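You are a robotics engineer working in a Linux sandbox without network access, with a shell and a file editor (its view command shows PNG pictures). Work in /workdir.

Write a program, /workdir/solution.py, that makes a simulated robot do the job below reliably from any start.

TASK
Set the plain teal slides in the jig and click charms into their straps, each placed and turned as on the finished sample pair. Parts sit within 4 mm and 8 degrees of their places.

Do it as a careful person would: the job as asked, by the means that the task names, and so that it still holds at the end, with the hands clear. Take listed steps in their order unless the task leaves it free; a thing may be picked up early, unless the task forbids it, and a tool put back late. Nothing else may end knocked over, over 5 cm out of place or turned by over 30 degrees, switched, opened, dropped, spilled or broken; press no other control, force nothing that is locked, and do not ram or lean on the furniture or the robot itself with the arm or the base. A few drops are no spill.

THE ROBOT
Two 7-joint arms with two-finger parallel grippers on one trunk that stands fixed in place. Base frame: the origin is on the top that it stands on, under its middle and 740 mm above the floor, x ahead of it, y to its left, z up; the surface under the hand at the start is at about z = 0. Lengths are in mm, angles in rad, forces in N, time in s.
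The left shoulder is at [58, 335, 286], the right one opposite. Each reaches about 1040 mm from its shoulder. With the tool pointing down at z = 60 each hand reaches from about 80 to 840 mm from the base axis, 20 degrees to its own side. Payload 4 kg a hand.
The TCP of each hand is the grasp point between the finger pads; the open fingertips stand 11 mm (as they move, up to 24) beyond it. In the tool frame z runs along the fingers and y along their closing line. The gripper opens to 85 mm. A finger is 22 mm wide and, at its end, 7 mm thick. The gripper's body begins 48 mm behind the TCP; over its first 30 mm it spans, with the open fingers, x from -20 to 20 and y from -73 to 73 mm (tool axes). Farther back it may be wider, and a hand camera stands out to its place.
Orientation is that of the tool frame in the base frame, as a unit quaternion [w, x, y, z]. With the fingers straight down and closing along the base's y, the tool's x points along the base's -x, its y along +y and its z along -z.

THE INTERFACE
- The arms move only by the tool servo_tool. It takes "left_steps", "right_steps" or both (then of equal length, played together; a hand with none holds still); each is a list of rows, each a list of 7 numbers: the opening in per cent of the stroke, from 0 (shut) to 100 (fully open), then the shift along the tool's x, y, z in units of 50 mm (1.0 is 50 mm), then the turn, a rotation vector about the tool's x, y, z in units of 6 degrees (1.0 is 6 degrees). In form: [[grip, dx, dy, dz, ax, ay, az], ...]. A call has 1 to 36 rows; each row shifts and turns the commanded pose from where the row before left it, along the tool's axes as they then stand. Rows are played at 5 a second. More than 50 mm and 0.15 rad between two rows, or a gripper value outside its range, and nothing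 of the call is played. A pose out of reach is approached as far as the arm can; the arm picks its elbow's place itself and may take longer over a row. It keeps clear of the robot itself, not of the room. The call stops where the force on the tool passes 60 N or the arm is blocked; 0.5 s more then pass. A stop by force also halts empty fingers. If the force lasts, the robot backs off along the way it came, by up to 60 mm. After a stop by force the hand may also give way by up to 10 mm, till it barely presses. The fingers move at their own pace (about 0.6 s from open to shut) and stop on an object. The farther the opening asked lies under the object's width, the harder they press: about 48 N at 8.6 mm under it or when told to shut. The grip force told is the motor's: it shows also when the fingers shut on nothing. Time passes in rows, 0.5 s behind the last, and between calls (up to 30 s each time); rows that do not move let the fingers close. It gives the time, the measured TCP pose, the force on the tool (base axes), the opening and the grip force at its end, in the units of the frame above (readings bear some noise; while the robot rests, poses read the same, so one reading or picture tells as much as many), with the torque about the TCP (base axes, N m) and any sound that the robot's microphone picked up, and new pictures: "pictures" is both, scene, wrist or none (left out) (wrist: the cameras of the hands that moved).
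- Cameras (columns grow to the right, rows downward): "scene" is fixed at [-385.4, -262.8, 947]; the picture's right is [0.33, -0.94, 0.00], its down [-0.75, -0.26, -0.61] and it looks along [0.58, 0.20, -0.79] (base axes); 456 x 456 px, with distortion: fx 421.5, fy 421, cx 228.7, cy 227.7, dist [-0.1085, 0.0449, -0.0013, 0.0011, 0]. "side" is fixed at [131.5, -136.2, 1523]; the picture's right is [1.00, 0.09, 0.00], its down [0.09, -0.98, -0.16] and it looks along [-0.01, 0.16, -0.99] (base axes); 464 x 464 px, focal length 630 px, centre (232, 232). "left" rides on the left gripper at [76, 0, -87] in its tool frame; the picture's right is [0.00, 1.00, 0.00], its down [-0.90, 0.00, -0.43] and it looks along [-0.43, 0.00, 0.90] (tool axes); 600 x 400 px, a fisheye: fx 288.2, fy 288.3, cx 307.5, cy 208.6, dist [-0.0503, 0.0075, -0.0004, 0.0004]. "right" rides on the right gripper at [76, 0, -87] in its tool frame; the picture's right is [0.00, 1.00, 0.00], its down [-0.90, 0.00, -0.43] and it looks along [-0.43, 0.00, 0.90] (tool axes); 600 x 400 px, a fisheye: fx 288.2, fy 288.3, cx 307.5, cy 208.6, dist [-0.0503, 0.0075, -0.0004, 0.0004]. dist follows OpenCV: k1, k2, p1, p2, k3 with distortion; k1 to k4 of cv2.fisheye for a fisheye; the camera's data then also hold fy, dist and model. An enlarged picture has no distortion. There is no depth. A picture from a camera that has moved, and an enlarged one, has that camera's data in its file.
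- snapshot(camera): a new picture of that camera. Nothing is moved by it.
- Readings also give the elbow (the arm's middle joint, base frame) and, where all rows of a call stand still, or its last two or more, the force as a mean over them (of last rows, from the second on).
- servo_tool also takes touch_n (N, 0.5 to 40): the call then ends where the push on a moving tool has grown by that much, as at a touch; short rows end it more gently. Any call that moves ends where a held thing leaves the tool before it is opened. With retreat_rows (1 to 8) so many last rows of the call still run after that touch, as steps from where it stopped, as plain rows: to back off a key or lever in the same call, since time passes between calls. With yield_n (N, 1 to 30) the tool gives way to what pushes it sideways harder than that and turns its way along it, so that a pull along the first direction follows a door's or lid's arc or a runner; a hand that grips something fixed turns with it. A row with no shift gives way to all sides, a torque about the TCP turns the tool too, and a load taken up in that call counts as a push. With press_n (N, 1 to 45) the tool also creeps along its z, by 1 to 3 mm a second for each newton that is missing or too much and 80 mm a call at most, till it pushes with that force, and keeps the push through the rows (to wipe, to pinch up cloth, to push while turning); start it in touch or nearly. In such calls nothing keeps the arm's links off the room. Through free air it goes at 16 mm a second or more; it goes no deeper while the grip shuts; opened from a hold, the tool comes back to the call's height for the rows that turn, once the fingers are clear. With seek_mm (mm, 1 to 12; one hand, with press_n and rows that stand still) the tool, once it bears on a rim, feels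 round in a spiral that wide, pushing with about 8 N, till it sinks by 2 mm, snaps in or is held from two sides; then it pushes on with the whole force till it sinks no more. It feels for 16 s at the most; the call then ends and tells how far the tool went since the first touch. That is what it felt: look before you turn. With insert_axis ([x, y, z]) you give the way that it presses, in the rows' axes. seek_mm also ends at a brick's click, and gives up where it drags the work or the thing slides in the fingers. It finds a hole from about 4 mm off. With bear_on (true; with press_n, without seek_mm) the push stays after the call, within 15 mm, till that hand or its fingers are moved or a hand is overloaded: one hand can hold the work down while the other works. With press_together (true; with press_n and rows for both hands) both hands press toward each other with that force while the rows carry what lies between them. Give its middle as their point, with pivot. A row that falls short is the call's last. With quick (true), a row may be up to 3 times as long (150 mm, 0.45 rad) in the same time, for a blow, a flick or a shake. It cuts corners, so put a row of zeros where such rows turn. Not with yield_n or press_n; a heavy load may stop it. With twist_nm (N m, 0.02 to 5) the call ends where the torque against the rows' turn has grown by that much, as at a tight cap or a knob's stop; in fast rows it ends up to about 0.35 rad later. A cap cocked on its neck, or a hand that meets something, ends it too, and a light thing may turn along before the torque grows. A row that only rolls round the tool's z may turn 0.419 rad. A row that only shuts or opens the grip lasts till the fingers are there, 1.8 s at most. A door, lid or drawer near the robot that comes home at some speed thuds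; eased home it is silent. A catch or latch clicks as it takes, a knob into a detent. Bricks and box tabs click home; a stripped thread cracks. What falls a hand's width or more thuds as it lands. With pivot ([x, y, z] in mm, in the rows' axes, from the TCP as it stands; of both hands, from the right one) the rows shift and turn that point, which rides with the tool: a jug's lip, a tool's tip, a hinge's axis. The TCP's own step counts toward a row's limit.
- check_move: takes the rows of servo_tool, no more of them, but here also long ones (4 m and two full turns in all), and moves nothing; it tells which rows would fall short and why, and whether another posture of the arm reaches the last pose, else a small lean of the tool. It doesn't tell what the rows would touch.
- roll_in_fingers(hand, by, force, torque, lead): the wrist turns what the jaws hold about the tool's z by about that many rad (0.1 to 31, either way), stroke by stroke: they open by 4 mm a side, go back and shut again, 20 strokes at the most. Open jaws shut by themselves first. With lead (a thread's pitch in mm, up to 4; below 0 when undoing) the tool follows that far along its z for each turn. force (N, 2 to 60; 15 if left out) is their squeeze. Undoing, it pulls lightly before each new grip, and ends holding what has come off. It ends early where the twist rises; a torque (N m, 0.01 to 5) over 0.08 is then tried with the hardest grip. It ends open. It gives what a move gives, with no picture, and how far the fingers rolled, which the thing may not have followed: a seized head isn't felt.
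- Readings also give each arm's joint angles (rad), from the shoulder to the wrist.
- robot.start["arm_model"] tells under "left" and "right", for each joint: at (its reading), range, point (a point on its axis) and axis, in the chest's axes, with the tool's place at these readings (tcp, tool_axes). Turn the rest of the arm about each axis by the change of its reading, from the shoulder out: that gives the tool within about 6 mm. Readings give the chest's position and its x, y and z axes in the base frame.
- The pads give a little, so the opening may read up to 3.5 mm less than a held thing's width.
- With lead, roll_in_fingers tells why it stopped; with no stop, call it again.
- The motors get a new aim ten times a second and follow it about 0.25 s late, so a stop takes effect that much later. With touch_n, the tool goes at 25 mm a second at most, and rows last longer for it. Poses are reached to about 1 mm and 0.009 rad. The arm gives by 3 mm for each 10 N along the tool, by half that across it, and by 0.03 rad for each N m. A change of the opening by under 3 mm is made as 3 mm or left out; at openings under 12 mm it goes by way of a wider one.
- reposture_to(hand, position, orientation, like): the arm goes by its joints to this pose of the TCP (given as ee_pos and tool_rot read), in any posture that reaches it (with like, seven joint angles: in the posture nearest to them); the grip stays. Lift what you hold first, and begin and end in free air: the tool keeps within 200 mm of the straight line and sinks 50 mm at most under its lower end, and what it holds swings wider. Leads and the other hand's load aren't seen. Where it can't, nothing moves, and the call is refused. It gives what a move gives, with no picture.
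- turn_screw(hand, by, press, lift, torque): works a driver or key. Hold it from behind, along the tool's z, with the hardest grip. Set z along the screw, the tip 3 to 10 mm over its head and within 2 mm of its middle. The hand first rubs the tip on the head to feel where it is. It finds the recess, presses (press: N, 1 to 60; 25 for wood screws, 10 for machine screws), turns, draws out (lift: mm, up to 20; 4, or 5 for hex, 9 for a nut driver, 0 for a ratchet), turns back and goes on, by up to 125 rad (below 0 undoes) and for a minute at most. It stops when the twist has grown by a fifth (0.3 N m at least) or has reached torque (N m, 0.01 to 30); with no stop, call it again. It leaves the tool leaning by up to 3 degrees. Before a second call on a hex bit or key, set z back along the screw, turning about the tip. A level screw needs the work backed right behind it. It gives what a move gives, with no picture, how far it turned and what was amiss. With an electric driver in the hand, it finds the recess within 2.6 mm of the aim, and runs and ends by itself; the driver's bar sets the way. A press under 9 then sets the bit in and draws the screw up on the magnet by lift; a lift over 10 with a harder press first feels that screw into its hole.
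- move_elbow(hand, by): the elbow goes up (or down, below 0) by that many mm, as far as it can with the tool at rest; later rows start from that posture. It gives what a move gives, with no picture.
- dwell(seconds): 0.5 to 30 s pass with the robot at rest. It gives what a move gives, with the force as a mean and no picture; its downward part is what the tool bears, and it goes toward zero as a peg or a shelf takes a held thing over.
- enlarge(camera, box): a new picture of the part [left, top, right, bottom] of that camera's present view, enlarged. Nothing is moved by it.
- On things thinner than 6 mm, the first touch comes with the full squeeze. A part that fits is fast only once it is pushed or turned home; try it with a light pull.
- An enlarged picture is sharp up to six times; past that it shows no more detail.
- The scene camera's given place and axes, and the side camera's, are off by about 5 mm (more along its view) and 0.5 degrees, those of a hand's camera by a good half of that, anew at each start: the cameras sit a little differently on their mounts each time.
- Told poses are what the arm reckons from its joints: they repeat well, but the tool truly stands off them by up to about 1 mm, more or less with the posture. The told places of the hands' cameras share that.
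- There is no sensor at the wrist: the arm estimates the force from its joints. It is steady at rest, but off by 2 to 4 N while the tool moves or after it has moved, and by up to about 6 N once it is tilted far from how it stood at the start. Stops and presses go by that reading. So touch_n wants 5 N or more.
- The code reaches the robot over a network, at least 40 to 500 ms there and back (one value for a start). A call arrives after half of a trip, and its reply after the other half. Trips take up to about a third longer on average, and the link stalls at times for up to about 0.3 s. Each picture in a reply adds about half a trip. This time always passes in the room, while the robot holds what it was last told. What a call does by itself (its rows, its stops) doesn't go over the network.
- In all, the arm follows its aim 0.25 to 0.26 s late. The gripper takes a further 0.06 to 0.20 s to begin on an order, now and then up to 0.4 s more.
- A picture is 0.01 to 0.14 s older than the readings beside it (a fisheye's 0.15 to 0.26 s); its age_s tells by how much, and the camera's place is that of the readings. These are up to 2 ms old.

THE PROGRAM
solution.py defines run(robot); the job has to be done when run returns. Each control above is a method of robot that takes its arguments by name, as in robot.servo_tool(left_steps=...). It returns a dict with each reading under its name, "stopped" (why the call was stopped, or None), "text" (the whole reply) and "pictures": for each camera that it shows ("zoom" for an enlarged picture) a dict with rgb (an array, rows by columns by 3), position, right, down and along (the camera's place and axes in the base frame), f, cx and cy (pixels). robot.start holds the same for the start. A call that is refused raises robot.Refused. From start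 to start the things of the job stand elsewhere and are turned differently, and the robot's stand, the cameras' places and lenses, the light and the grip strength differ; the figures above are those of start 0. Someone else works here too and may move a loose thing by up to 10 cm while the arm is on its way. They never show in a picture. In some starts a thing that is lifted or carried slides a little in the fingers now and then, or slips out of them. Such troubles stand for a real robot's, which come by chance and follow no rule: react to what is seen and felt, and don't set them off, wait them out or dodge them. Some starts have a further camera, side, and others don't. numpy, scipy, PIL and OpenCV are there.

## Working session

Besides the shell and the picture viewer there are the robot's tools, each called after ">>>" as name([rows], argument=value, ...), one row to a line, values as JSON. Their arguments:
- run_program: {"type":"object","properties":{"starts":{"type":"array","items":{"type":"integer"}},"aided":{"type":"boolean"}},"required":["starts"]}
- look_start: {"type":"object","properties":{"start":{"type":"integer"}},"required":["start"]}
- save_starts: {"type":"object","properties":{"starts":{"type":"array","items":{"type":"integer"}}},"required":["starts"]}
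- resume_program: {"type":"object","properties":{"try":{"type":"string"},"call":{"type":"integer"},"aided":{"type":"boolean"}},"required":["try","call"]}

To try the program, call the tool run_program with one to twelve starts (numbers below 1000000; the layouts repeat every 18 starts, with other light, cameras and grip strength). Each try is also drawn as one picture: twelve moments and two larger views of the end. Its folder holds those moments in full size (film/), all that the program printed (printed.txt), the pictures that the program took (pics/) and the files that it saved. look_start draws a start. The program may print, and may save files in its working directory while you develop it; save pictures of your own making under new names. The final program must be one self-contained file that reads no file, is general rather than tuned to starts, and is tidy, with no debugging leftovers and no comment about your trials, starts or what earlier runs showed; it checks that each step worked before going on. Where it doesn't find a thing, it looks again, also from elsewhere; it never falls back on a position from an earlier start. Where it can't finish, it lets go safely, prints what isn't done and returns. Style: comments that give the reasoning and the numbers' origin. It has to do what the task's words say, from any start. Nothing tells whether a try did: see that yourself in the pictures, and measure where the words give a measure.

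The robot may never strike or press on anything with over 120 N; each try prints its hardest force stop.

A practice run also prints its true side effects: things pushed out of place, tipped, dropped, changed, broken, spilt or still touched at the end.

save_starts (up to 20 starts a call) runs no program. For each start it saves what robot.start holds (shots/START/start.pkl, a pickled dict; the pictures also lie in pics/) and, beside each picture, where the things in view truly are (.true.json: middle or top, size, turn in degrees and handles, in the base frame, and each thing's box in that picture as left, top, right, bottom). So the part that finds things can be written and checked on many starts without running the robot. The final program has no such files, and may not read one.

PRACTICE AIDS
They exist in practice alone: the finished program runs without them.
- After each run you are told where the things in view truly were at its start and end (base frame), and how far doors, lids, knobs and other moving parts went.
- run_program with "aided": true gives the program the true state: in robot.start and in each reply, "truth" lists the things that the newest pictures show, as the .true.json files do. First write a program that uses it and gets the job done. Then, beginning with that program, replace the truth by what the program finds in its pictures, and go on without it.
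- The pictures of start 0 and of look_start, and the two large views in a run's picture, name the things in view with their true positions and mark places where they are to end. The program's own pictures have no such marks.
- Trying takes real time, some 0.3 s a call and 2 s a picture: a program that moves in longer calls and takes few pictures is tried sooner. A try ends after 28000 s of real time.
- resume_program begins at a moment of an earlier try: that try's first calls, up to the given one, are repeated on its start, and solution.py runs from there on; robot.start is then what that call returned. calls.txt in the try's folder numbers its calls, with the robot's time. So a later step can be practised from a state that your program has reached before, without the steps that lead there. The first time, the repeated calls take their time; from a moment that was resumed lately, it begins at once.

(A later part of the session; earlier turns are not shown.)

```bash
cd /workdir; ls dev; wc -l dev/p*.py; cat dev/ed.py dev/final.py dev/full.sh; cat dev/p8_job.py
```

```text
calls.py
cues.py
d_dev.py
d_drop.py
d_log.py
d_seat.py
d_truth.py
dbg.py
ed.py
fake.py
final.py
full.sh
h.py
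he_left.pkl
he_right.pkl
jt.py
ld.py
mk.sh
p0_doc.py
p1_geom.py
p2_parts.py
p3_vision.py
p4_motion.py
p5_things.py
p6_survey.py
p7_plan.py
p8_job.py
rv.py
sim.py
sim2.py
sim3.py
sims.sh
tab.py
v.py
w.py
wide.py
x1.py
x10.py
x11.py
x12.py
x13.py
x14.py
x2.py
x3.py
x4.py
x5.py
x6.py
x7.py
x8.py
x9.py
x_base.py
x_kin.py
    14 dev/p0_doc.py
   127 dev/p1_geom.py
   199 dev/p2_parts.py
   211 dev/p3_vision.py
   572 dev/p4_motion.py
   138 dev/p5_things.py
   309 dev/p6_survey.py
   230 dev/p7_plan.py
   588 dev/p8_job.py
  2388 total
def sub(path,old,new,count=1):
    path='/workdir/dev/'+path; s=open(path).read(); assert old in s,(path,old[:60]); open(path,'w').write(s.replace(old,new,count))
def cut(path,a,b,new):
    path='/workdir/dev/'+path; s=open(path).read(); i=s.index(a); j=len(s) if b is None else s.index(b,i); open(path,'w').write(s[:i]+new+s[j:])
"""Builds the clean solution.py: the parts without their note()/keep() lines."""
import ast,sys
parts='p0_doc p1_geom p2_parts p3_vision p4_motion p5_things p6_survey p7_plan p8_job'.split()
src=''.join(open(f'/workdir/dev/{p}.py').read() for p in parts)
drop=set()
for n in ast.walk(ast.parse(src)):
    if isinstance(n,ast.Expr) and isinstance(n.value,ast.Call) and getattr(n.value.func,'id','') in('note','keep'):
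        drop|=set(range(n.lineno-1,n.end_lineno))
out='\n'.join(l for i,l in enumerate(src.split('\n')) if i not in drop)
ast.parse(out)
open(sys.argv[1] if len(sys.argv)>1 else '/workdir/solution.py','w').write(out)
print(len(out.split('\n')),'lines; long:',[(i+1,len(l)) for i,l in enumerate(out.split('\n')) if len(l)>120])
#!/bin/bash
/workdir/dev/mk.sh p1_geom.py p2_parts.py p3_vision.py p4_motion.py p5_things.py p6_survey.py p7_plan.py p8_job.py d_dev.py


# ---------------------------------------------------------------------------------------------
# The job
# ---------------------------------------------------------------------------------------------

class Socket:
    """A hole in a plain slide, with the charm that the sample has there."""

    def __init__(self, slides, side, shape, place):
        self.slides, self.side, self.shape = slides, side, shape
        self.places = place @ flat_pose(0, 0, 0, np.arange(shape.symmetry) * 2 * np.pi / shape.symmetry)
        self.face = edges_of([carry(place, at_height(shape.outline, HEAD))], 1.0)
        self.name = f"the {shape.name} charm on the {Slide.FEET[side].lower()} slide"

    @property
    def goals(self):
        return self.slides[self.side].pose @ self.places

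    def offset(self, pose):
        """How far a charm is from its place here, in mm and in degrees."""
        off = inv(self.goals) @ pose
        return norm(pos(off[0])), deg(norm(rotvec(rot(off))).min())

    def distance_to(self, points, far):
        """Once filled it counts as a solid, which goes wherever its slide goes."""
        if self.side not in self.slides:
            return np.full(len(points), float(far))
        return Charm(self.shape, self.goals[0]).distance_to(points, far)


class Job:
    ATTEMPTS = 6
    PROUD = 1.2     # a peg drops into the strap until the head is this far above it
    LEVEL = (3, 3, 0.01), (1e-4, 1e-4, 0.02)    # how far a thing that stands flat may be off

    def __init__(self, robot):
        self.link, self.room = Link(robot), Room()
        self.hands = [Hand(self.link, self.room, name) for name in ("left", "right")]
        self.survey, self.planner = Survey(self.room, self.hands), Planner(self.room, self.hands)
        self.jig = self.rack = None
        self.slides, self.samples, self.seated = {}, {}, set()      # by side
        self.charms, self.sockets = [], []      # those that are still loose, and still open
        self.filled = {side: [] for side in Slide.FEET}
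        self.subject = None     # the thing that is being handled
        self.last_seen = None   # where a thing was that has to be looked for again
        self.lost = {}          # by shape: where a charm was last lost from sight

    # ---- knowing where things are

    def look_round(self):
        survey = self.survey
        for hand in self.hands:
            hand.park()
        ahead = np.array([330.0, 0, 0])     # the middle of what both hands can reach
        for hand in self.hands:
            if not hand.calibrate():    # the pads may stand out better against the table
                with suppress(Trouble):
                    survey.make_way(hand)
                    hand.inspect(ahead, 200, 450)
                    hand.calibrate()
        with suppress(Trouble):
            survey.scan(ahead, 400, 480)
        self.jig = survey.find("jig", survey.jig_at, ahead)
        middle = pos(self.jig.pose)
        while len(self.slides) + len(self.samples) < 4:
            self.find_slide(middle)
        for sample in self.samples.values():
            self.room.add(Solid(sample.pose, (-118, -69, 0), (118, 69, MAT)))
        with suppress(Trouble):     # the job can be done without these two
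            self.rack = survey.find("rack", survey.rack_at, middle)
        with suppress(Trouble):
            survey.find("sign", survey.sign_at, pos(self.samples[-1].pose))
        for side, sample in self.samples.items():
            self.sockets += [Socket(self.slides, side, *item) for item in survey.read_sample(sample)]
        # Wide shapes go in first, while the fingers have room on the strap.
        self.sockets.sort(key=lambda socket: list(SHAPES).index(socket.shape.name))
        for shape in SHAPES.values():
            with suppress(Trouble):
                self.find_charms(shape, middle)
        if self.rack:
            for hole in carry(self.rack.pose, Rack.HOLES[self.rack.taken]):
                if self.room.distance(hole[None] + MIDDLE, (self.rack,)) > 0:
                    self.room.add(Rod(hole, hole + (HEAD + 1) * EZ, 15))    # a charm for other work

    def find_slide(self, near):
        slide = self.survey.find("slide", self.survey.slide_at, near)
        if slide.finished and slide.side not in self.samples:
            self.samples[slide.side] = slide
        else:
            self.slides[slide.side], slide.riders = slide, self.filled[slide.side]
            self.find_tilt(self.survey.views[-1], slide)
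        note("slide", slide.side, slide.finished, pos(slide.pose), deg(yaw_of(slide.pose)), slide.pose[:3, 2] * 57.3)

    def find_lost_slides(self):
        while len(self.slides) < len(Slide.FEET):
            self.find_slide(self.look_again())

    def find_tilt(self, view, slide):
        """Fits a slide anew, now with its charms.  After a slip it may lean on the jig or on its fellow."""
        fits = search_flat(slide.edges, view, pos(slide.pose) + Slide.LIP * EZ, pos(slide.pose)[2])
        level = next((pose for pose, _ in fits if abs(yaw_of(inv(pose) @ slide.pose)) < rad(12)), slide.pose)
        slide.pose, strap = level, carry(level, HOLES).mean(0)
        sight = (view.eye - strap) / (view.eye - strap)[2]
        most, best = self.refit(view, slide, self.LEVEL), slide.pose
        if self.room.distance(carry(level, slide.skin), (slide, *slide.riders, *self.hands)).min() > 8:
            return
        for tilt in sorted(grid((0, -8, 8, -18, 18), (0, -6, 6, -14, 14), [0]), key=norm):
            if most > 0.7 and norm(tilt) > 11:      # the right pose shows 0.75 to 0.9 of its edges
                break
            R = rot(level) @ from_rotvec(rad(tilt))
            pose = pose_of(R, strap - R @ HOLES.mean(0))
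            slide.pose = moved(pose, sight * (pos(level)[2] - carry(pose, slide.skin)[:, 2].min()))
            if (share := self.refit(view, slide, (6, 0.1))) > most + 0.03 and slide.leaning:
                most, best = share, slide.pose
        slide.pose = best

    def loose(self, shape):
        return [charm for charm in self.charms if charm.shape is shape]

    def charms_at(self, slide):
        """The loose charms that lie in a slide, or too near it for a finger and its backing."""
        return [charm for charm in self.charms if slide.distance_to(carry(charm.pose, charm.skin)).min() < 20
                and not any(socket.offset(charm.pose)[0] < 3.5 for socket in self.sockets)]

    def find_charms(self, shape, near):
        """Finds as many of a shape as the open holes ask for."""
        while len(self.loose(shape)) < sum(socket.shape is shape for socket in self.sockets):
            self.charms.append(self.survey.find(shape.name, partial(self.survey.charm_at, shape), near))

    def forget(self, thing):
        """A thing that slipped, toppled or was moved has to be found anew."""
        self.last_seen, self.subject = pos(thing.pose) * (1, 1, 0), None
        for known in (self.room.solids, self.survey.bases, self.charms):
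            if thing in known:
                known.remove(thing)
        if isinstance(thing, Slide):
            del self.slides[thing.side]
            self.seated.discard(thing.side)
        else:
            self.lost[thing.shape] = self.last_seen

    def look_again(self):
        """Looks round where the lost thing was, farther than the 100 mm that it may have been moved."""
        near = pos(self.jig.pose) if self.last_seen is None else self.last_seen
        self.last_seen = None
        self.survey.start_afresh()
        with suppress(Trouble):
            self.survey.scan(near, 170, 380)
        return near

    def find_lost_charms(self, shape):
        """One that is nowhere to be seen may have rolled under a strap; the nearer slide is tried first."""
        try:
            self.find_charms(shape, self.look_again())
        except Missing:
            if shape in self.lost and self.seated:
                slides = [self.slides[side] for side in self.seated]
                self.tip_out(min(slides, key=lambda slide: norm(pos(slide.pose) - self.lost[shape])))
                return self.find_lost_charms(shape)
            self.lost.pop(shape, None)
            if not self.loose(shape):
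                raise

    def refit(self, view, thing, doubt, edges=None):
        """Corrects a thing's pose by one picture; returns the share of its edges seen, or else 0."""
        # Charms and holes have crisp edges; the rounded ones of the larger things are less sure.
        crisp = isinstance(thing, Charm) or edges is not None
        reaches = (3, 2, 1.2, 0.7, 0.6) if crisp else (6, 4, 2.5, 1.5, 1.5)
        without = (thing,) if crisp else (thing, *thing.riders)

        def visible(_, pose):
            e = thing.edges(view, pose) if edges is None else edges
            points = carry(pose, e[:, :3])
            sight = points[:, None] + unit(view.eye - points)[:, None] * np.arange(1.5, 90, 2.5)[:, None]
            return e[view.shows(points) & (self.room.distance(sight, without, 5.0).min(1) > 0.4)]

        if len(visible(view, thing.pose)) < 20:     # hidden: what was known has to do
            note("refit", thing, "hidden")
            return 0.5
        pose, share = thing.pose, 0.0
        for aside in [(0, 0), *circle(2.8, n=6)]:   # a fit may lock on to the wrong edges
            start = moved(thing.pose, rot(view.pose)[:, :2] @ aside)
            fit = fit_pose(visible, [view], start, reaches, doubt, thing.pose)
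            if fit[1] > share + 0.03:
                pose, share = fit
            if share > 0.8:
                break
        # One picture tells distance poorly, to about 1.5 mm: trust only what goes beyond that.
        if isinstance(thing, Charm):
            ray = unit(pos(pose) - view.eye)
            pose = moved(pose, -ray * np.clip(0.7 * ray @ (pos(pose) - pos(thing.pose)), -1.5, 1.5))
        note("refit", thing, pos(pose) - pos(thing.pose), deg(rotvec(rot(pose) @ rot(thing.pose).T)), round(share, 2), len(visible(view, pose)), np.array(aside))
        keep(view, visible(view, pose), pose)
        if share <= 0.5:    # no more than chance gives
            return 0.0
        thing.pose = pose
        return share

    def confirm(self, hand, thing):
        """Makes sure that a charm or a slide is where it is thought to be, and how exactly."""
        if isinstance(thing, Charm):
            there = self.refit(hand.look(carry(thing.pose, MIDDLE[None])[0], 24), thing, (2, 0.3))
        else:
            there = self.refit(hand.look(carry(thing.pose, HOLES).mean(0), 70), thing, (4, 0.05))
        if not there:
            raise Trouble(f"the {thing.name} is not where it was")
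        if hand.load is thing:
            hand.grasp = inv(hand.pose) @ thing.pose

    # ---- handling

    def take(self, hold, thing):
        hand, self.subject = hold.hand, thing
        hand.width = hold.width
        note("take", thing, hand.name, round(hold.score, 2), "lean", deg(np.arccos(-0.99999 * (thing.pose @ hold.pose)[2, 2])).round(), "width", round(hold.width, 1))
        self.survey.make_way(hand)
        hand.set_opening(hold.width + SPARE)
        hand.travel(thing.pose @ hold.pose @ shift(0, 0, -thing.STANDOFF))
        self.confirm(hand, thing)
        goal = thing.pose @ hold.pose
        hand.go_straight(goal @ shift(0, 0, -thing.STANDOFF / 2))
        if (short := hand.feel_to(goal)) > 2.5:
            raise Trouble(f"the fingers met something {short:.1f} mm short of the {thing.name}")
        for opening in thing.SQUEEZES:
            hand.set_opening(opening)
            if hand.read("gripper_force") > 15:
                break
        note("shut", short, hand.gap, hand.read("gripper_force"))
        if not (hand.holding and hold.width - hold.give < hand.gap < hold.width + 3.5):
            raise Trouble(f"the fingers shut to {hand.gap:.1f} mm on the {thing.name}")
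        hand.load, hand.grasp = thing, inv(hand.pose) @ thing.pose

    def pick_up(self, hold, thing):
        """Takes a thing and lifts it; returns where it was."""
        self.take(hold, thing)
        place = thing.pose
        hold.hand.go_straight(moved(hold.hand.pose, LIFT * EZ), step=10)
        return place

    def release(self, hand):
        back = shift(0, 0, -hand.load.STANDOFF)
        hand.let_go()
        hand.go_straight(hand.pose @ back, step=12)

    def carry_aside(self, hand, poses, radius):
        """Takes what a hand holds to a free spot; returns the spot and the tool's poses there."""
        for spot, tools in islice(self.planner.free_spots(hand, poses, radius), 4):
            with suppress(NoWay):
                hand.travel(tools[0])
                return spot, tools
        raise NoWay(f"there is no free place for the {hand.load.name}")

    def set_down(self, hand):
        """Lays what a hand holds on another part of the table; failing that, where it is."""
        thing = hand.load
        attitude = turn(EZ, yaw_of(thing.pose)) if isinstance(thing, Slide) else rot(thing.pose)
        skin = thing.skin @ attitude.T
        with suppress(NoWay):
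            self.carry_aside(hand, pose_of(attitude[None], (20 - skin[:, 2].min()) * EZ), norm(skin[:, :2]).max())
< truncated lines 342-372 >
...e held slide in its pocket; True if it went down into it."""
        slide = hand.load
        hand.travel(moved(goal, LIFT * EZ) @ inv(hand.grasp))
        by_strap = abs(hand.grasp[1, 0]) > 0.7      # the fingers close along the slide
        slide.squash = hand.gap / np.ptp(STRAP_ENDS) if by_strap else 1.0
        self.confirm(hand, slide)
        slide.squash = 1.0
        tool = goal @ inv(hand.grasp)
        hand.go_straight(moved(tool, 9 * EZ), step=10)
        short = hand.feel_to(moved(tool, -3 * EZ))
        note("seat short", short)
        self.release(hand)
        slide.pose, self.subject = goal, None
        return short < 5.5      # on the rim it stands 5 mm higher

    def move_slide(self, slide, off):
        """Lifts a slide into its pocket, by its misfit if that is known; True if it went down into it."""
        hold = self.slide_hold(slide, self.pocket(slide.side))
        start = self.pick_up(hold, slide)
        if len(hold.places) == 1:       # the other hand has to finish this
            self.set_down(hold.hand)
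            return False
        goal = hold.places[1] if off is None else flat_pose(*pos(start)[:2], Jig.TOP, yaw_of(start)) @ inv(off)
        return self.lower_slide(hold.hand, goal)

    def tip_out(self, slide):
        """Tips a slide, toes down, until what lies in it falls over its lip; then puts it back.

        The hand leans over the heel at first, so that it need not lean as far the other way.
        """
        hold = self.slide_hold(slide, lean=rad(-30))
        self.seated.discard(slide.side)
        place = self.pick_up(hold, slide)
        tilts = pose_of(turn(EY, rad([30, 65, 100])), 20 * EZ) @ shift(-slide.high[0], 0, 0)
        self.last_seen, tools = self.carry_aside(hold.hand, tilts, 40)
        for tool in tools[[1, 2, 1]]:
            hold.hand.travel(tool)
        self.lower_slide(hold.hand, place)

    def nudge(self, slide):
        """Shifts a slide on the pocket's floor, which is more exact than lifting it again."""
        hold, motion = self.slide_hold(slide), self.pocket(slide.side) @ inv(slide.pose)
        self.take(hold, slide)
        hold.hand.feel_to(motion @ hold.hand.pose)
        self.release(hold.hand)
        slide.pose, self.subject = self.pocket(slide.side), None

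    def seat(self, side):
        """Sets a slide in its pocket.  That has some play, so a look has to find it in the middle."""
        down, marks = True, np.vstack([HOLES, np.zeros(3)])
        for allowed in np.linspace(2.4, 3.2, 7):    # of the job's 4 mm; a look errs by about 0.7
            self.find_lost_slides()
            slide, off = self.slides[side], None
            error = norm(carry(slide.pose, marks) - carry(self.pocket(side), marks)).max()
            if error < 12 and not slide.leaning:
                off = self.misfit(slide)
                error = norm(carry(off, marks) - marks).max()
            if off is None or not down or error > 6:
                down = self.move_slide(slide, off)
            elif error > allowed:
                self.nudge(slide)
            else:
                self.seated.add(side)
                if slide not in self.survey.bases:
                    self.survey.bases.append(slide)
                return
        raise Trouble(f"the {Slide.FEET[side].lower()} slide won't sit in its pocket")

    # ---- the charms

    def insert(self, hand, base, goal):
        """Stands the held charm in a hole of a strap or of the rack."""
        charm, place, snaps = hand.load, inv(base.pose) @ goal, self.link.snaps
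        hand.travel(moved(goal, LIFT * EZ) @ inv(hand.grasp))
        self.confirm(hand, charm)
        view = hand.look(pos(goal), 52)
        if not self.refit(view, base, self.LEVEL, base.RINGS):
            if base is not self.rack:
                self.seated.discard(base.side)
            raise Trouble("the hole is not where it was")
        # The peg's tip finds the hole from 1.5 mm off.  A miss is likeliest along the line of sight.
        sight = unit((pos(goal) - view.eye) * (1, 1, 0))
        for aside in [np.zeros(3), *(turn(EZ, rad([0, 180, 60, 240, 120, 300])) @ sight * 2.4)]:
            tool = moved(base.pose @ place, aside) @ inv(hand.grasp)
            hand.go_straight(moved(tool, (PEG + 4) * EZ), step=10)
            short = hand.feel_to(tool)
            if PEG - 3 < short < PEG - 0.5:     # the tip is in, and its taper rubs on the rim
                note("insert rubs", short)
                short = hand.feel_to(tool, force=14)
            note("insert short", short, hand.read("force"), aside)
            if short < PEG - 3:
                break
            hand.go_straight(moved(hand.pose, 6 * EZ))
        else:
            raise Trouble(f"the {charm.name} missed its hole")
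        self.release(hand)
        charm.snapped = self.link.snaps > snaps     # a light fit may go home at once
        charm.pose = moved(base.pose @ place, EZ * self.PROUD * (base is not self.rack))
        self.confirm(hand, charm)
        self.subject = None

    def rack_places(self):
        """Upright poses in the rack's roomiest holes."""
        if not self.rack:
            return []
        holes = carry(self.rack.pose, Rack.HOLES)
        room = self.room.distance(holes + 30 * EZ, (self.rack, *self.hands), 90.0)
        free = self.room.distance(holes + MIDDLE, (self.rack, *self.hands)) > 20
        best = [i for i in np.argsort(-room) if free[i]][:3]
        return list(pose_of(turn(EZ, np.arange(8) * np.pi / 4)[:, None], holes[best]).reshape(-1, 4, 4))

    def in_rack(self, charm):
        return charm.pose[2, 2] > 0.95 and norm(carry(self.rack.pose, Rack.HOLES) - pos(charm.pose)).min() < 4

    def hand_over(self, charm, give, take, meeting):
        self.pick_up(give, charm)
        give.hand.travel(meeting @ inv(give.hand.grasp))
        self.take(take, charm)
        self.release(give.hand)
        give.hand.park()

    def best_hold(self, charms, grips, *stops):
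        """The best hold on any of these charms, with that charm; or None."""
        options = [(hold, charm) for charm in charms
                   for hold in self.planner.holds(charm, grips(charm), [charm.pose], *stops)[:1]]
        return max(options, key=lambda option: option[0].score, default=None)

    def move_aside(self, charms):
        """Lays one of these charms on the open table, or else does something for more room round it."""
        if option := self.best_hold(charms, pinches):
            note("plan: relocate")
            self.pick_up(*option)
            return self.set_down(option[0].hand)
        pairs = [(slide, charm) for slide in self.slides.values() for charm in self.charms_at(slide) if charm in charms]
        if not pairs:   # bare table beside it may give the hand more room
            self.survey.scan(pos(charms[0].pose), 240, 450)
            raise Trouble(f"the fingers find no room round the {charms[0].name}")
        slide, charm = min(pairs, key=lambda pair: len(pair[0].riders))
        if slide.bears(charm):
            note("plan: tip out", slide)
            self.forget(charm)
            return self.tip_out(slide)
        note("plan: take out", slide)
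        hold = self.slide_hold(slide)
        self.pick_up(hold, slide)
        self.set_down(hold.hand)
        self.find_lost_slides()
        self.forget(charm)      # it may have leant on the slide

    def bring(self, socket, charms):
        """Takes one of these charms to the socket, or else a step nearer to it."""
        targets = [(self.slides[socket.side], socket.goals), (self.rack, self.rack_places())]
        for base, goals in targets:
            loose = [charm for charm in charms if base is not self.rack or not self.in_rack(charm)]
            if option := self.best_hold(loose, lambda charm: head_grips(charm.shape, 45), goals):
                hold, charm = option
                note("plan: direct to", base)
                self.pick_up(hold, charm)
                return self.insert(hold.hand, base, hold.places[1])
        for (base, goals), charm in product(targets, charms):
            if plan := self.planner.handover(charm, goals):
                note("plan: handover to", base)
                self.hand_over(charm, *plan)
                return self.insert(plan[1].hand, base, plan[1].places[0])
        self.move_aside(charms)

    def press(self, charm):
        """Pushes a charm home with shut fingertips, by steps, until it snaps."""
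        level = pose_of(p=carry(charm.pose, (HEAD + EMBLEM) * EZ[None])[0])
        tools = pose_of(turn(EZ, np.arange(12) * np.pi / 6) @ DOWN, fingertip(0) * EZ)
        holds = self.planner.feasible([Hold(0, None, tool, 0, 0, [moved(level, 3 * EZ)]) for tool in tools], charm)
        if not holds:
            raise Trouble(f"no hand can press the {charm.name}")
        hold = max(holds, key=lambda hold: hold.score - min(1, hold.hand.error(level @ hold.pose) / 200))
        hand, touch, snaps, self.subject = hold.hand, level @ hold.pose, self.link.snaps, charm
        self.survey.make_way(hand)
        hand.width = 0.0
        hand.set_opening(0)
        hand.travel(moved(touch, 12 * EZ))
        hand.feel_to(moved(touch, -3 * EZ))
        for force in (20, 28, 36, 45):      # push fits take 5 to 45 N
            if self.link.snaps <= snaps:
                hand.play(hand.aim[None], rest=5, press_n=force)
                note("press", force, (pos(hand.pose) - pos(touch)).round(1), hand.read("force"), self.link.snaps - snaps)
        # The aim has crept on below the tool, so part of the way back only takes up the slack.
        hand.play(straight(hand.aim, moved(hand.aim, 50 * EZ), 10), rest=1)
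        if self.link.snaps <= snaps:
            raise Trouble(f"the {charm.name} did not click")
        self.subject = None

    def fill(self, socket):
        for _ in range(12):
            self.find_lost_slides()
            if self.last_seen is not None or not self.loose(socket.shape):
                self.find_lost_charms(socket.shape)
            if socket.side not in self.seated:
                if in_the_way := self.charms_at(Slide(self.pocket(socket.side), socket.side)):
                    self.move_aside(in_the_way)
                    continue
                self.seat(socket.side)
            charms = self.loose(socket.shape)
            near = [charm for charm in charms if socket.offset(charm.pose)[0] < 20]
            if near:
                distance, angle = socket.offset(near[0].pose)
                note("offset", round(distance, 1), round(angle, 1))
                if distance < 3.5 and angle < 5:
                    if not near[0].snapped:
                        self.press(near[0])
                    self.charms.remove(near[0])
                    self.sockets.remove(socket)
                    self.room.solids[self.room.solids.index(near[0])] = socket
                    self.filled[socket.side].append(socket)
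                    return
            self.bring(socket, near or charms)
        raise Trouble(f"{socket.name} won't sit right")

    # ---- the whole

    def recover(self):
        """After a mishap: nothing stays in the hands, and nothing is taken for known."""
        for hand in sorted(self.hands, key=lambda hand: hand.load is not None):
            for _ in range(2):
                with suppress(Trouble):
                    if hand.load and hand.holding:
                        self.set_down(hand)
            with suppress(Trouble):
                if not hand.parked and hand.clearance(hand.pose[None])[0] < 15:
                    hand.let_go()
                    hand.go_straight(hand.pose @ shift(0, 0, -45))
            hand.load = None
        if self.subject:
            self.forget(self.subject)

    def persist(self, step, *arguments):
        for attempt in range(self.ATTEMPTS):
            self.planner.whim = 0.6 * attempt
            try:
                return step(*arguments)
            except Trouble as trouble:
                print(f"Setback: {trouble}.")
                self.recover()
                if isinstance(trouble, Missing):
                    return

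    def press_again(self):
        """If a charm was heard to pop out, they are pressed in turn; True once all have snapped."""
        filled = sum(self.filled.values(), [])
        for socket in filled:
            if self.link.snaps < len(filled) and socket.side in self.seated:
                with suppress(Trouble):
                    self.press(Charm(socket.shape, socket.goals[0]))
                self.subject = None
        return self.link.snaps >= len(filled)

    def check(self, side):
        """Compares a finished slide with its sample, by the job's 4 mm and 8 degrees."""
        if len(self.filled[side]) < len(HOLES):
            return
        charms = self.survey.read_strap(self.slides[side].pose)
        for socket in self.filled[side]:
            # Two views tell height only to about 2.5 mm; the click has vouched for that.
            poses = [flat_pose(*pos(charm.pose)[:2], pos(socket.goals)[0, 2], yaw_of(charm.pose))
                     for charm in charms if charm.shape is socket.shape]
            note("check", socket.shape.name, np.array([socket.offset(pose) for pose in poses]))
            if not any(distance < 4 and angle < 8 for distance, angle in map(socket.offset, poses)):
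                yield f"{socket.name} is not as on the sample"

    def work(self):
        """Does what can be done, and returns what is left."""
        self.look_round()
        # The nearer slide goes first, so that the other one need not be carried over it.
        sides = sorted(self.slides, key=lambda side: norm(pos(self.slides[side].pose) - pos(self.jig.pose)))
        for side in sides:
            self.persist(self.seat, side)
        for socket in self.sockets * 2:     # what fails at first may succeed once other charms are gone
            if socket in self.sockets:
                note("=====", socket.name)
                self.persist(self.fill, socket)
        self.seated.clear()     # the pegs may have shifted the slides
        for side in sides:
            self.persist(self.seat, side)
        left = [] if self.press_again() else ["a charm has popped out again"]
        left += [f"the {Slide.FEET[side].lower()} slide is not in the jig" for side in sides if side not in self.seated]
        left += [f"{socket.name} is not clicked in" for socket in self.sockets]
        return left + [fault for side in self.seated for fault in self.check(side)]


def run(robot):
    job, left = Job(robot), ["the job was broken off"]
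    try:
        left = job.work()
    except Trouble as trouble:
        left = [f"the job was broken off, as {trouble}"]
    finally:
        job.recover()
        for hand in job.hands:
            hand.park()
        print("Not done: " + "; ".join(left) + "." if left else "Both slides are finished.")
```

```bash
cd /workdir; sed -n 270,312p dev/p8_job.py; cat dev/p7_plan.py
```

```text
        return moved(self.jig.pocket(side), -0.3 * (len(HOLES) - len(self.filled[side])) * EX)

    def misfit(self, slide):
        """A slide's pose in its pocket.  One picture shows both, so the camera's errors cancel."""
        self.subject, slide.pose = slide, flat_pose(*pos(slide.pose)[:2], Jig.TOP, yaw_of(slide.pose))
        view, = self.survey.look(pos(slide.pose) + Slide.LIP * EZ, 135, 300)
        if not (self.refit(view, slide, self.LEVEL) and self.refit(view, self.jig, self.LEVEL)):
            raise Trouble(f"the {slide.name} is not to be seen in its pocket")
        self.subject = None
        off = inv(self.pocket(slide.side)) @ slide.pose
        note("misfit", slide, pos(off), deg(yaw_of(off)), "abs", pos(slide.pose), pos(self.jig.pose))
        return off

    def slide_hold(self, slide, *places, lean=None):
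        """The best hold that also suits those places, or else one that only takes the slide."""
        for stops in ([slide.pose, *places], [slide.pose]):
            if holds := self.planner.slide_holds(slide, stops, lean):
                return holds[0]
        raise Trouble(f"no hand reaches the {slide.name}")

    def lower_slide(self, hand, goal):
        """Sets the held slide in its pocket; True if it went down into it."""
        slide = hand.load
        hand.travel(moved(goal, LIFT * EZ) @ inv(hand.grasp))
        by_strap = abs(hand.grasp[1, 0]) > 0.7      # the fingers close along the slide
        slide.squash = hand.gap / np.ptp(STRAP_ENDS) if by_strap else 1.0
        self.confirm(hand, slide)
        slide.squash = 1.0
        tool = goal @ inv(hand.grasp)
        hand.go_straight(moved(tool, 9 * EZ), step=10)
        short = hand.feel_to(moved(tool, -3 * EZ))
        note("seat short", short)
        self.release(hand)
        slide.pose, self.subject = goal, None
        return short < 5.5      # on the rim it stands 5 mm higher

    def move_slide(self, slide, off):
        """Lifts a slide into its pocket, by its misfit if that is known; True if it went down into it."""
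        hold = self.slide_hold(slide, self.pocket(slide.side))
        start = self.pick_up(hold, slide)
        if len(hold.places) == 1:       # the other hand has to finish this
            self.set_down(hold.hand)
            return False


# ---------------------------------------------------------------------------------------------
# Planning how to hold a charm
# ---------------------------------------------------------------------------------------------

LIFT = 30.0         # things are lifted straight up by this much, which frees a peg and clears a rim
FLIPS = np.array([np.eye(4), flat_pose(0, 0, 0, np.pi)])    # the camera on either side

# A way to move a thing: the tool's pose in the thing's frame, the thing's width there and how much
# less the fingers may shut to, and the thing's poses on the way.
Hold = namedtuple("Hold", "score hand pose width give places")


@lru_cache(maxsize=None)
def finger_skin(width):
    """Balls of no size on the space that the fingers sweep when they close on that width."""
    boxes = gripper_boxes(width)[:4] + np.array([[[0, 0, 0], [0, SPARE / 2, 0]],
                                                 [[0, -SPARE / 2, 0], [0, 0, 0]]] * 2)
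    return at_height(np.vstack([box_skin(*box, 4.5) for box in boxes]), 0)


class Grip:
    """One way of taking a charm, with all the places that the pads may have on it.

    R is the tool's attitude in the charm's frame.  contacts are the lines that the pads touch,
    each that long.  margin tells for each pose how far it may be off: 2 mm of every line must be
    well inside the pad, whose tip is rounded over its last millimetre.
    """

    PLACES = grid(np.arange(-10.0, 11), np.arange(0.0, 13))     # across the pad, and from its tip

    def __init__(self, R, width, contacts, length, flaw=0.0, give=3.5):
        centre = contacts.mean((0, 1))
        across, depth = self.PLACES.T[:, :, None, None]
        x, _, z = np.moveaxis((contacts - centre) @ R, -1, 0)
        inside = np.minimum(PAD_HALF - np.abs(x + across), depth - z - 1)
        self.margin = np.clip(inside / 2.5, 0, 1).mean(-1).min(-1) * length - 2
        offsets = np.column_stack([self.PLACES[:, 0], 0 * self.margin, fingertip(width) - self.PLACES[:, 1]])
        self.poses = pose_of(R, centre - offsets @ R.T)
        self.R, self.width, self.flaw, self.give = R, width, flaw, give


def rolled(closing, rolls):
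    """Tool attitudes that close along a line in the head's plane; roll 0 faces the charm."""
    return turn(closing, rad(rolls)) @ np.column_stack([np.cross(closing, -EZ), closing, -EZ])


def head_grips(shape, most_roll):
    for angle, half in shape.grips.items():
        closing, across = turn(EZ, rad(angle)).T[:2]
        u, v = shape.rim @ closing[:2], shape.rim @ across[:2]
        touched = min((v[u > u.max() - 0.1], v[u < u.min() + 0.1]), key=np.ptp)
        centre = closing * (u.max() + u.min()) / 2 + across * (touched.max() + touched.min()) / 2
        contacts = np.array([np.linspace(0, HEAD * EZ, 12) + centre + s * half * across for s in (-1, 1)])
        for R in rolled(closing, np.arange(-most_roll, most_roll + 1, 15)):
            yield Grip(R, np.ptp(u), contacts, HEAD, flaw=0.5 * (half == 0))


def peg_grips(pose):
    """Grips that leave the head free for the other hand; one closing line is level."""
    level = unit(np.cross(rot(pose)[2], EZ) + 1e-3 * EX)
    contacts = np.linspace(0, (2 - PEG) * EZ, 12)[None]
    for closing in turn(EZ, rad(np.arange(0, 180, 15))) @ level:
        for R in rolled(closing, [90, 105, 120, 135, 150, -90, -105, -120, -135, -150]):
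            grip = Grip(R, 2 * PEG_RADIUS, contacts, PEG - 1.5)
            pads = grid(*gripper_boxes(grip.width)[0].T)
            grip.margin = np.minimum(grip.margin, -carry(grip.poses, pads)[..., 2].max(1))
            yield grip


def pinches(charm):
    """Grips from above on whatever sticks out, good enough to carry a charm out of a corner.

    The farther the two touched points are out of line, the more it will turn as the pads shut.
    """
    for R in rot(charm.pose).T @ turn(EZ, rad(np.arange(0, 180, 10))) @ DOWN:
        across, closing, down = R.T
        u = (charm.skin - MIDDLE) @ closing
        skew = np.cross(charm.skin[u > u.max() - 0.4].mean(0) - charm.skin[u < u.min() + 0.4].mean(0), closing)
        contacts = MIDDLE + closing * (u.max() + u.min()) / 2 + circle(4, n=12) @ np.array([across, down])
        for lean in turn(closing, rad([0, 20, -20, 40, -40, 51, -51])):
            yield Grip(lean @ R, np.ptp(u), contacts[None], 5, flaw=norm(skew) / 8, give=np.ptp(u) - 4)


class Planner:
    """Finds holds that leave room for the fingers and that an arm can reach."""

    LEAST = 0.5     # mm of margin: the tool comes to rest about this far off its aim
    AMPLE = 2.0     # more margin than this gains nothing

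    def __init__(self, room, hands):
        self.room, self.hands = room, hands
        self.rng, self.whim = np.random.default_rng(0), 0.0    # after a failure, choices vary

    def margins(self, grip, place, margin, without):
        """The margins that are left when the charm is at that place."""
        left = np.full(len(margin), -1.0)
        kept = np.flatnonzero(margin > self.LEAST)
        if (rot(place) @ grip.R)[2, 2] < -0.6:      # leaning farther, the hand meets the table
            skin = finger_skin(round(grip.width))
            for balls in (skin[skin[:, 2] == skin[:, 2].max()][::5], skin):     # few points first
                if len(kept):
                    free = self.room.clearance(carry_balls(place @ grip.poses[kept], balls), without, self.AMPLE)
                    kept, free = kept[free > self.LEAST], free[free > self.LEAST]
            if len(kept):
                left[kept] = np.minimum(margin[kept], free)
        return left

    def holds(self, charm, grips, *stops):
        """Holds that suit one of the places at each stop, the best first."""
        without, found = (charm, *self.hands), []
        for grip in grips:
            ways = [(grip.margin, ())]
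            for stop in stops:
                ways = [(self.margins(grip, place, margin, without), (*places, place))
                        for margin, places in ways for place in stop]
                ways = [way for way in ways if way[0].max() > self.LEAST]
            for (margin, places), flip in product(ways, FLIPS):
                i = np.argmax(np.minimum(margin, self.AMPLE) + 0.1 * grip.margin
                              - 0.02 * np.abs(grip.PLACES[:, 0]))
                score = min(margin[i], self.AMPLE) - grip.flaw
                found.append(Hold(score, None, grip.poses[i] @ flip, grip.width, grip.give, places))
        return self.feasible(found, charm)

    def feasible(self, found, thing):
        """Those holds that have room and are in reach, each with its hand; the best first."""
        roomy, ways_in, holds = [], [], []
        for hold in found:
            tools = np.array(hold.places) @ hold.pose
            way_in = np.concatenate([tools, tools @ shift(0, 0, -thing.STANDOFF)])
            skin = carry_balls(way_in, gripper_skin(round(hold.width + SPARE)))
            if self.room.clearance(skin, (thing, *thing.riders, *self.hands), 1.0).min() > 0:
                lean = np.arccos(np.clip(-tools[:, 2, 2], -1, 1)).sum()
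                roomy.append(hold._replace(score=hold.score - 0.7 * lean))
                ways_in.append(np.concatenate([way_in, moved(tools, LIFT * EZ)]))
        for hand in self.hands if roomy else ():
            q, slack = hand.postures(np.concatenate(ways_in), self.hands)
            q, slack = q.reshape(len(roomy), -1, 7), slack.reshape(len(roomy), -1).min(1)
            cost = (2.5 * np.maximum(0.4 - slack, 0) + 0.02 * np.abs(q[:, 0] - hand.q).sum(1)
                    + 0.03 * np.ptp(q, axis=1).sum(1) + self.whim * self.rng.random(len(roomy)))
            holds += [hold._replace(score=hold.score - c, hand=hand)
                      for hold, c, free in zip(roomy, cost, slack) if free > 0.08]
        return sorted(holds, key=lambda hold: -hold.score)

    def slide_holds(self, slide, places, lean=None):
        """A bare slide is taken by the strap's two edges, near its middle and clear of the rims.

        That would squeeze the charms and shut in what lies under the strap.  Then it is taken across
        the sole, as near the strap as there is room; a lean about the closing line may be asked for.
        """
        if slide.riders or lean:
            leans = from_rotvec(rad(grid((0, -8, 8), np.arange(-40, 11, 10), [0])))
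            points, width = [(x, slide.side, Slide.LIP + 1) for x in (-45, -33, -60, -75)], 70
        else:
            leans = from_rotvec(rad(grid(np.arange(-35, 36, 7), (0, -8, 8), [0]))) @ turn(EZ, np.pi / 2)
            points, width = [(np.mean(STRAP_ENDS), 0, STRAP_TOP - 2)], STROKE - SPARE
        for point in points:
            grips = (pose_of(leans @ DOWN, point)[:, None] @ FLIPS).reshape(-1, 4, 4)
            scores = -2 * np.abs(np.arcsin(-grips[:, 0, 2]) - lean) if lean else np.zeros(len(grips))
            found = [Hold(score, None, grip, width, width - 40, places) for score, grip in zip(scores, grips)]
            if holds := self.feasible(found, slide):
                return holds
        return []

    def free_spots(self, hand, poses, radius):
        """Other spots on the table that are free within a radius, those in easy reach of both arms first.

        poses are those that the hand's load is to take, about the spot and at any turn.  With each
        spot come the tool's poses.
        """
        spots = grid(np.arange(140, 600, 30), np.arange(-660, 661, 30), [0.0])
        room = np.minimum(self.room.distance(spots, (*hand.cargo, *self.hands), 200.0),
                          -box_distance(spots[:, :2], *self.room.found)) - radius
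        way = norm((spots - pos(hand.load.pose))[:, :2])
        off_reach = [np.abs(norm((spots - other.arm.shoulder)[:, :2]) - 450) for other in self.hands]
        strain = (3, 0.5) @ np.sort(off_reach, 0)      # one arm at least has to have it easy
        cost = np.where((room > 20) & (way > 100), (way + strain) / 400 - np.minimum(room, 75) / 20, np.inf)
        for spot in spots[np.argsort(cost)[:np.isfinite(cost).sum()]]:
            tools = flat_pose(*spot, np.arange(8) * np.pi / 4)[:, None] @ poses @ inv(hand.grasp)
            q, slack = hand.postures(np.concatenate(tools))
            tools, q = (x[np.all(slack.reshape(8, -1) > 0.1, 1)] for x in (tools, q.reshape(8, -1, 7)))
            for i in np.argsort(np.abs(q - hand.q).sum((1, 2))):
                if hand.clearance(tools[i]).min() > 12:
                    yield spot, tools[i]
                    break

    def meeting(self, charm, give, take):
        """A pose of the charm at which two hands can hold it at once, or None.

        The hands lean evenly from both sides.  A hold on the thin peg is the least sure one, so
        they meet near the charm and low over the table, where a drop does no harm.
        """
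        skins = [gripper_skin(round(hold.width + SPARE)) for hold in (give, take)]
        way_in = inv(give.pose) @ take.pose @ shift(0, 0, 1) @ pose_of(p=np.outer((0, 0.5, 1), -charm.STANDOFF * EZ))
        points = carry(way_in, skins[1][:, :3]).reshape(-1, 3)
        if np.min(gripper_distance(points, give.width + SPARE) - 3 * np.tile(skins[1][:, 3], 3)) < 0.5:
            return None
        down = unit(give.pose[:3, 2] + take.pose[:3, 2])
        upright = turn(np.cross(down, -EZ) + 1e-6 * EX, np.arccos(-down[2]))
        spots = grid(np.arange(200, 560, 80), np.arange(-480, 481, 80), (60, 110))
        below = self.room.clearance(at_height(spots * (1, 1, 0) + 70 * EZ, 0)[:, None], (charm, *self.hands), 50.0)
        spots = spots[below > 45]
        poses = pose_of((turn(EZ, np.arange(12) * np.pi / 6) @ upright)[:, None], spots).reshape(-1, 4, 4)
        cost = pos(poses)[:, 2] / 100 + norm(pos(poses) - pos(charm.pose)) / 250
        cost, links = cost + self.whim * self.rng.random(len(poses)), []
        for hold in (give, take):
            q, slack = hold.hand.arm.posture(poses @ hold.pose)
            cost += np.where(slack > 0.15, 2 * np.maximum(0.6 - slack, 0), np.inf)
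            cost += 4 * np.maximum(q[:, 0] - 1.1, 0)    # swung farther across, an arm gets hemmed in
            links.append(hold.hand.arm.links(q))
        a, b = links[0][:, :, None], links[1][:, None]
        cost[(norm(a[..., :3] - b[..., :3]) - a[..., 3] - b[..., 3]).min((1, 2)) < 60] = np.inf
        for i in np.argsort(cost)[:min(40, np.isfinite(cost).sum())]:
            if all(self.room.clearance(carry_balls(poses[i] @ hold.pose, skin), (charm, *self.hands)) > 15
                   and self.room.clearance(arm[i], (charm, *hold.hand.stand, *self.hands)) > 15
                   for hold, skin, arm in zip((give, take), skins, links)):
                return poses[i]
        return None

    def handover(self, charm, goals):
        """One hand's hold on the peg, the other's on the head, and where they meet; or None."""
        gives = self.holds(charm, peg_grips(charm.pose), [charm.pose])
        takes = self.holds(charm, head_grips(charm.shape, 0), goals) if gives else []
        pairs = [(give, take) for give in gives for take in takes if give.hand is not take.hand]
        for give, take in sorted(pairs, key=lambda pair: -pair[0].score - pair[1].score)[:60]:
            meeting = self.meeting(charm, give, take)
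            if meeting is not None:
                return give, take, meeting
        return None
```

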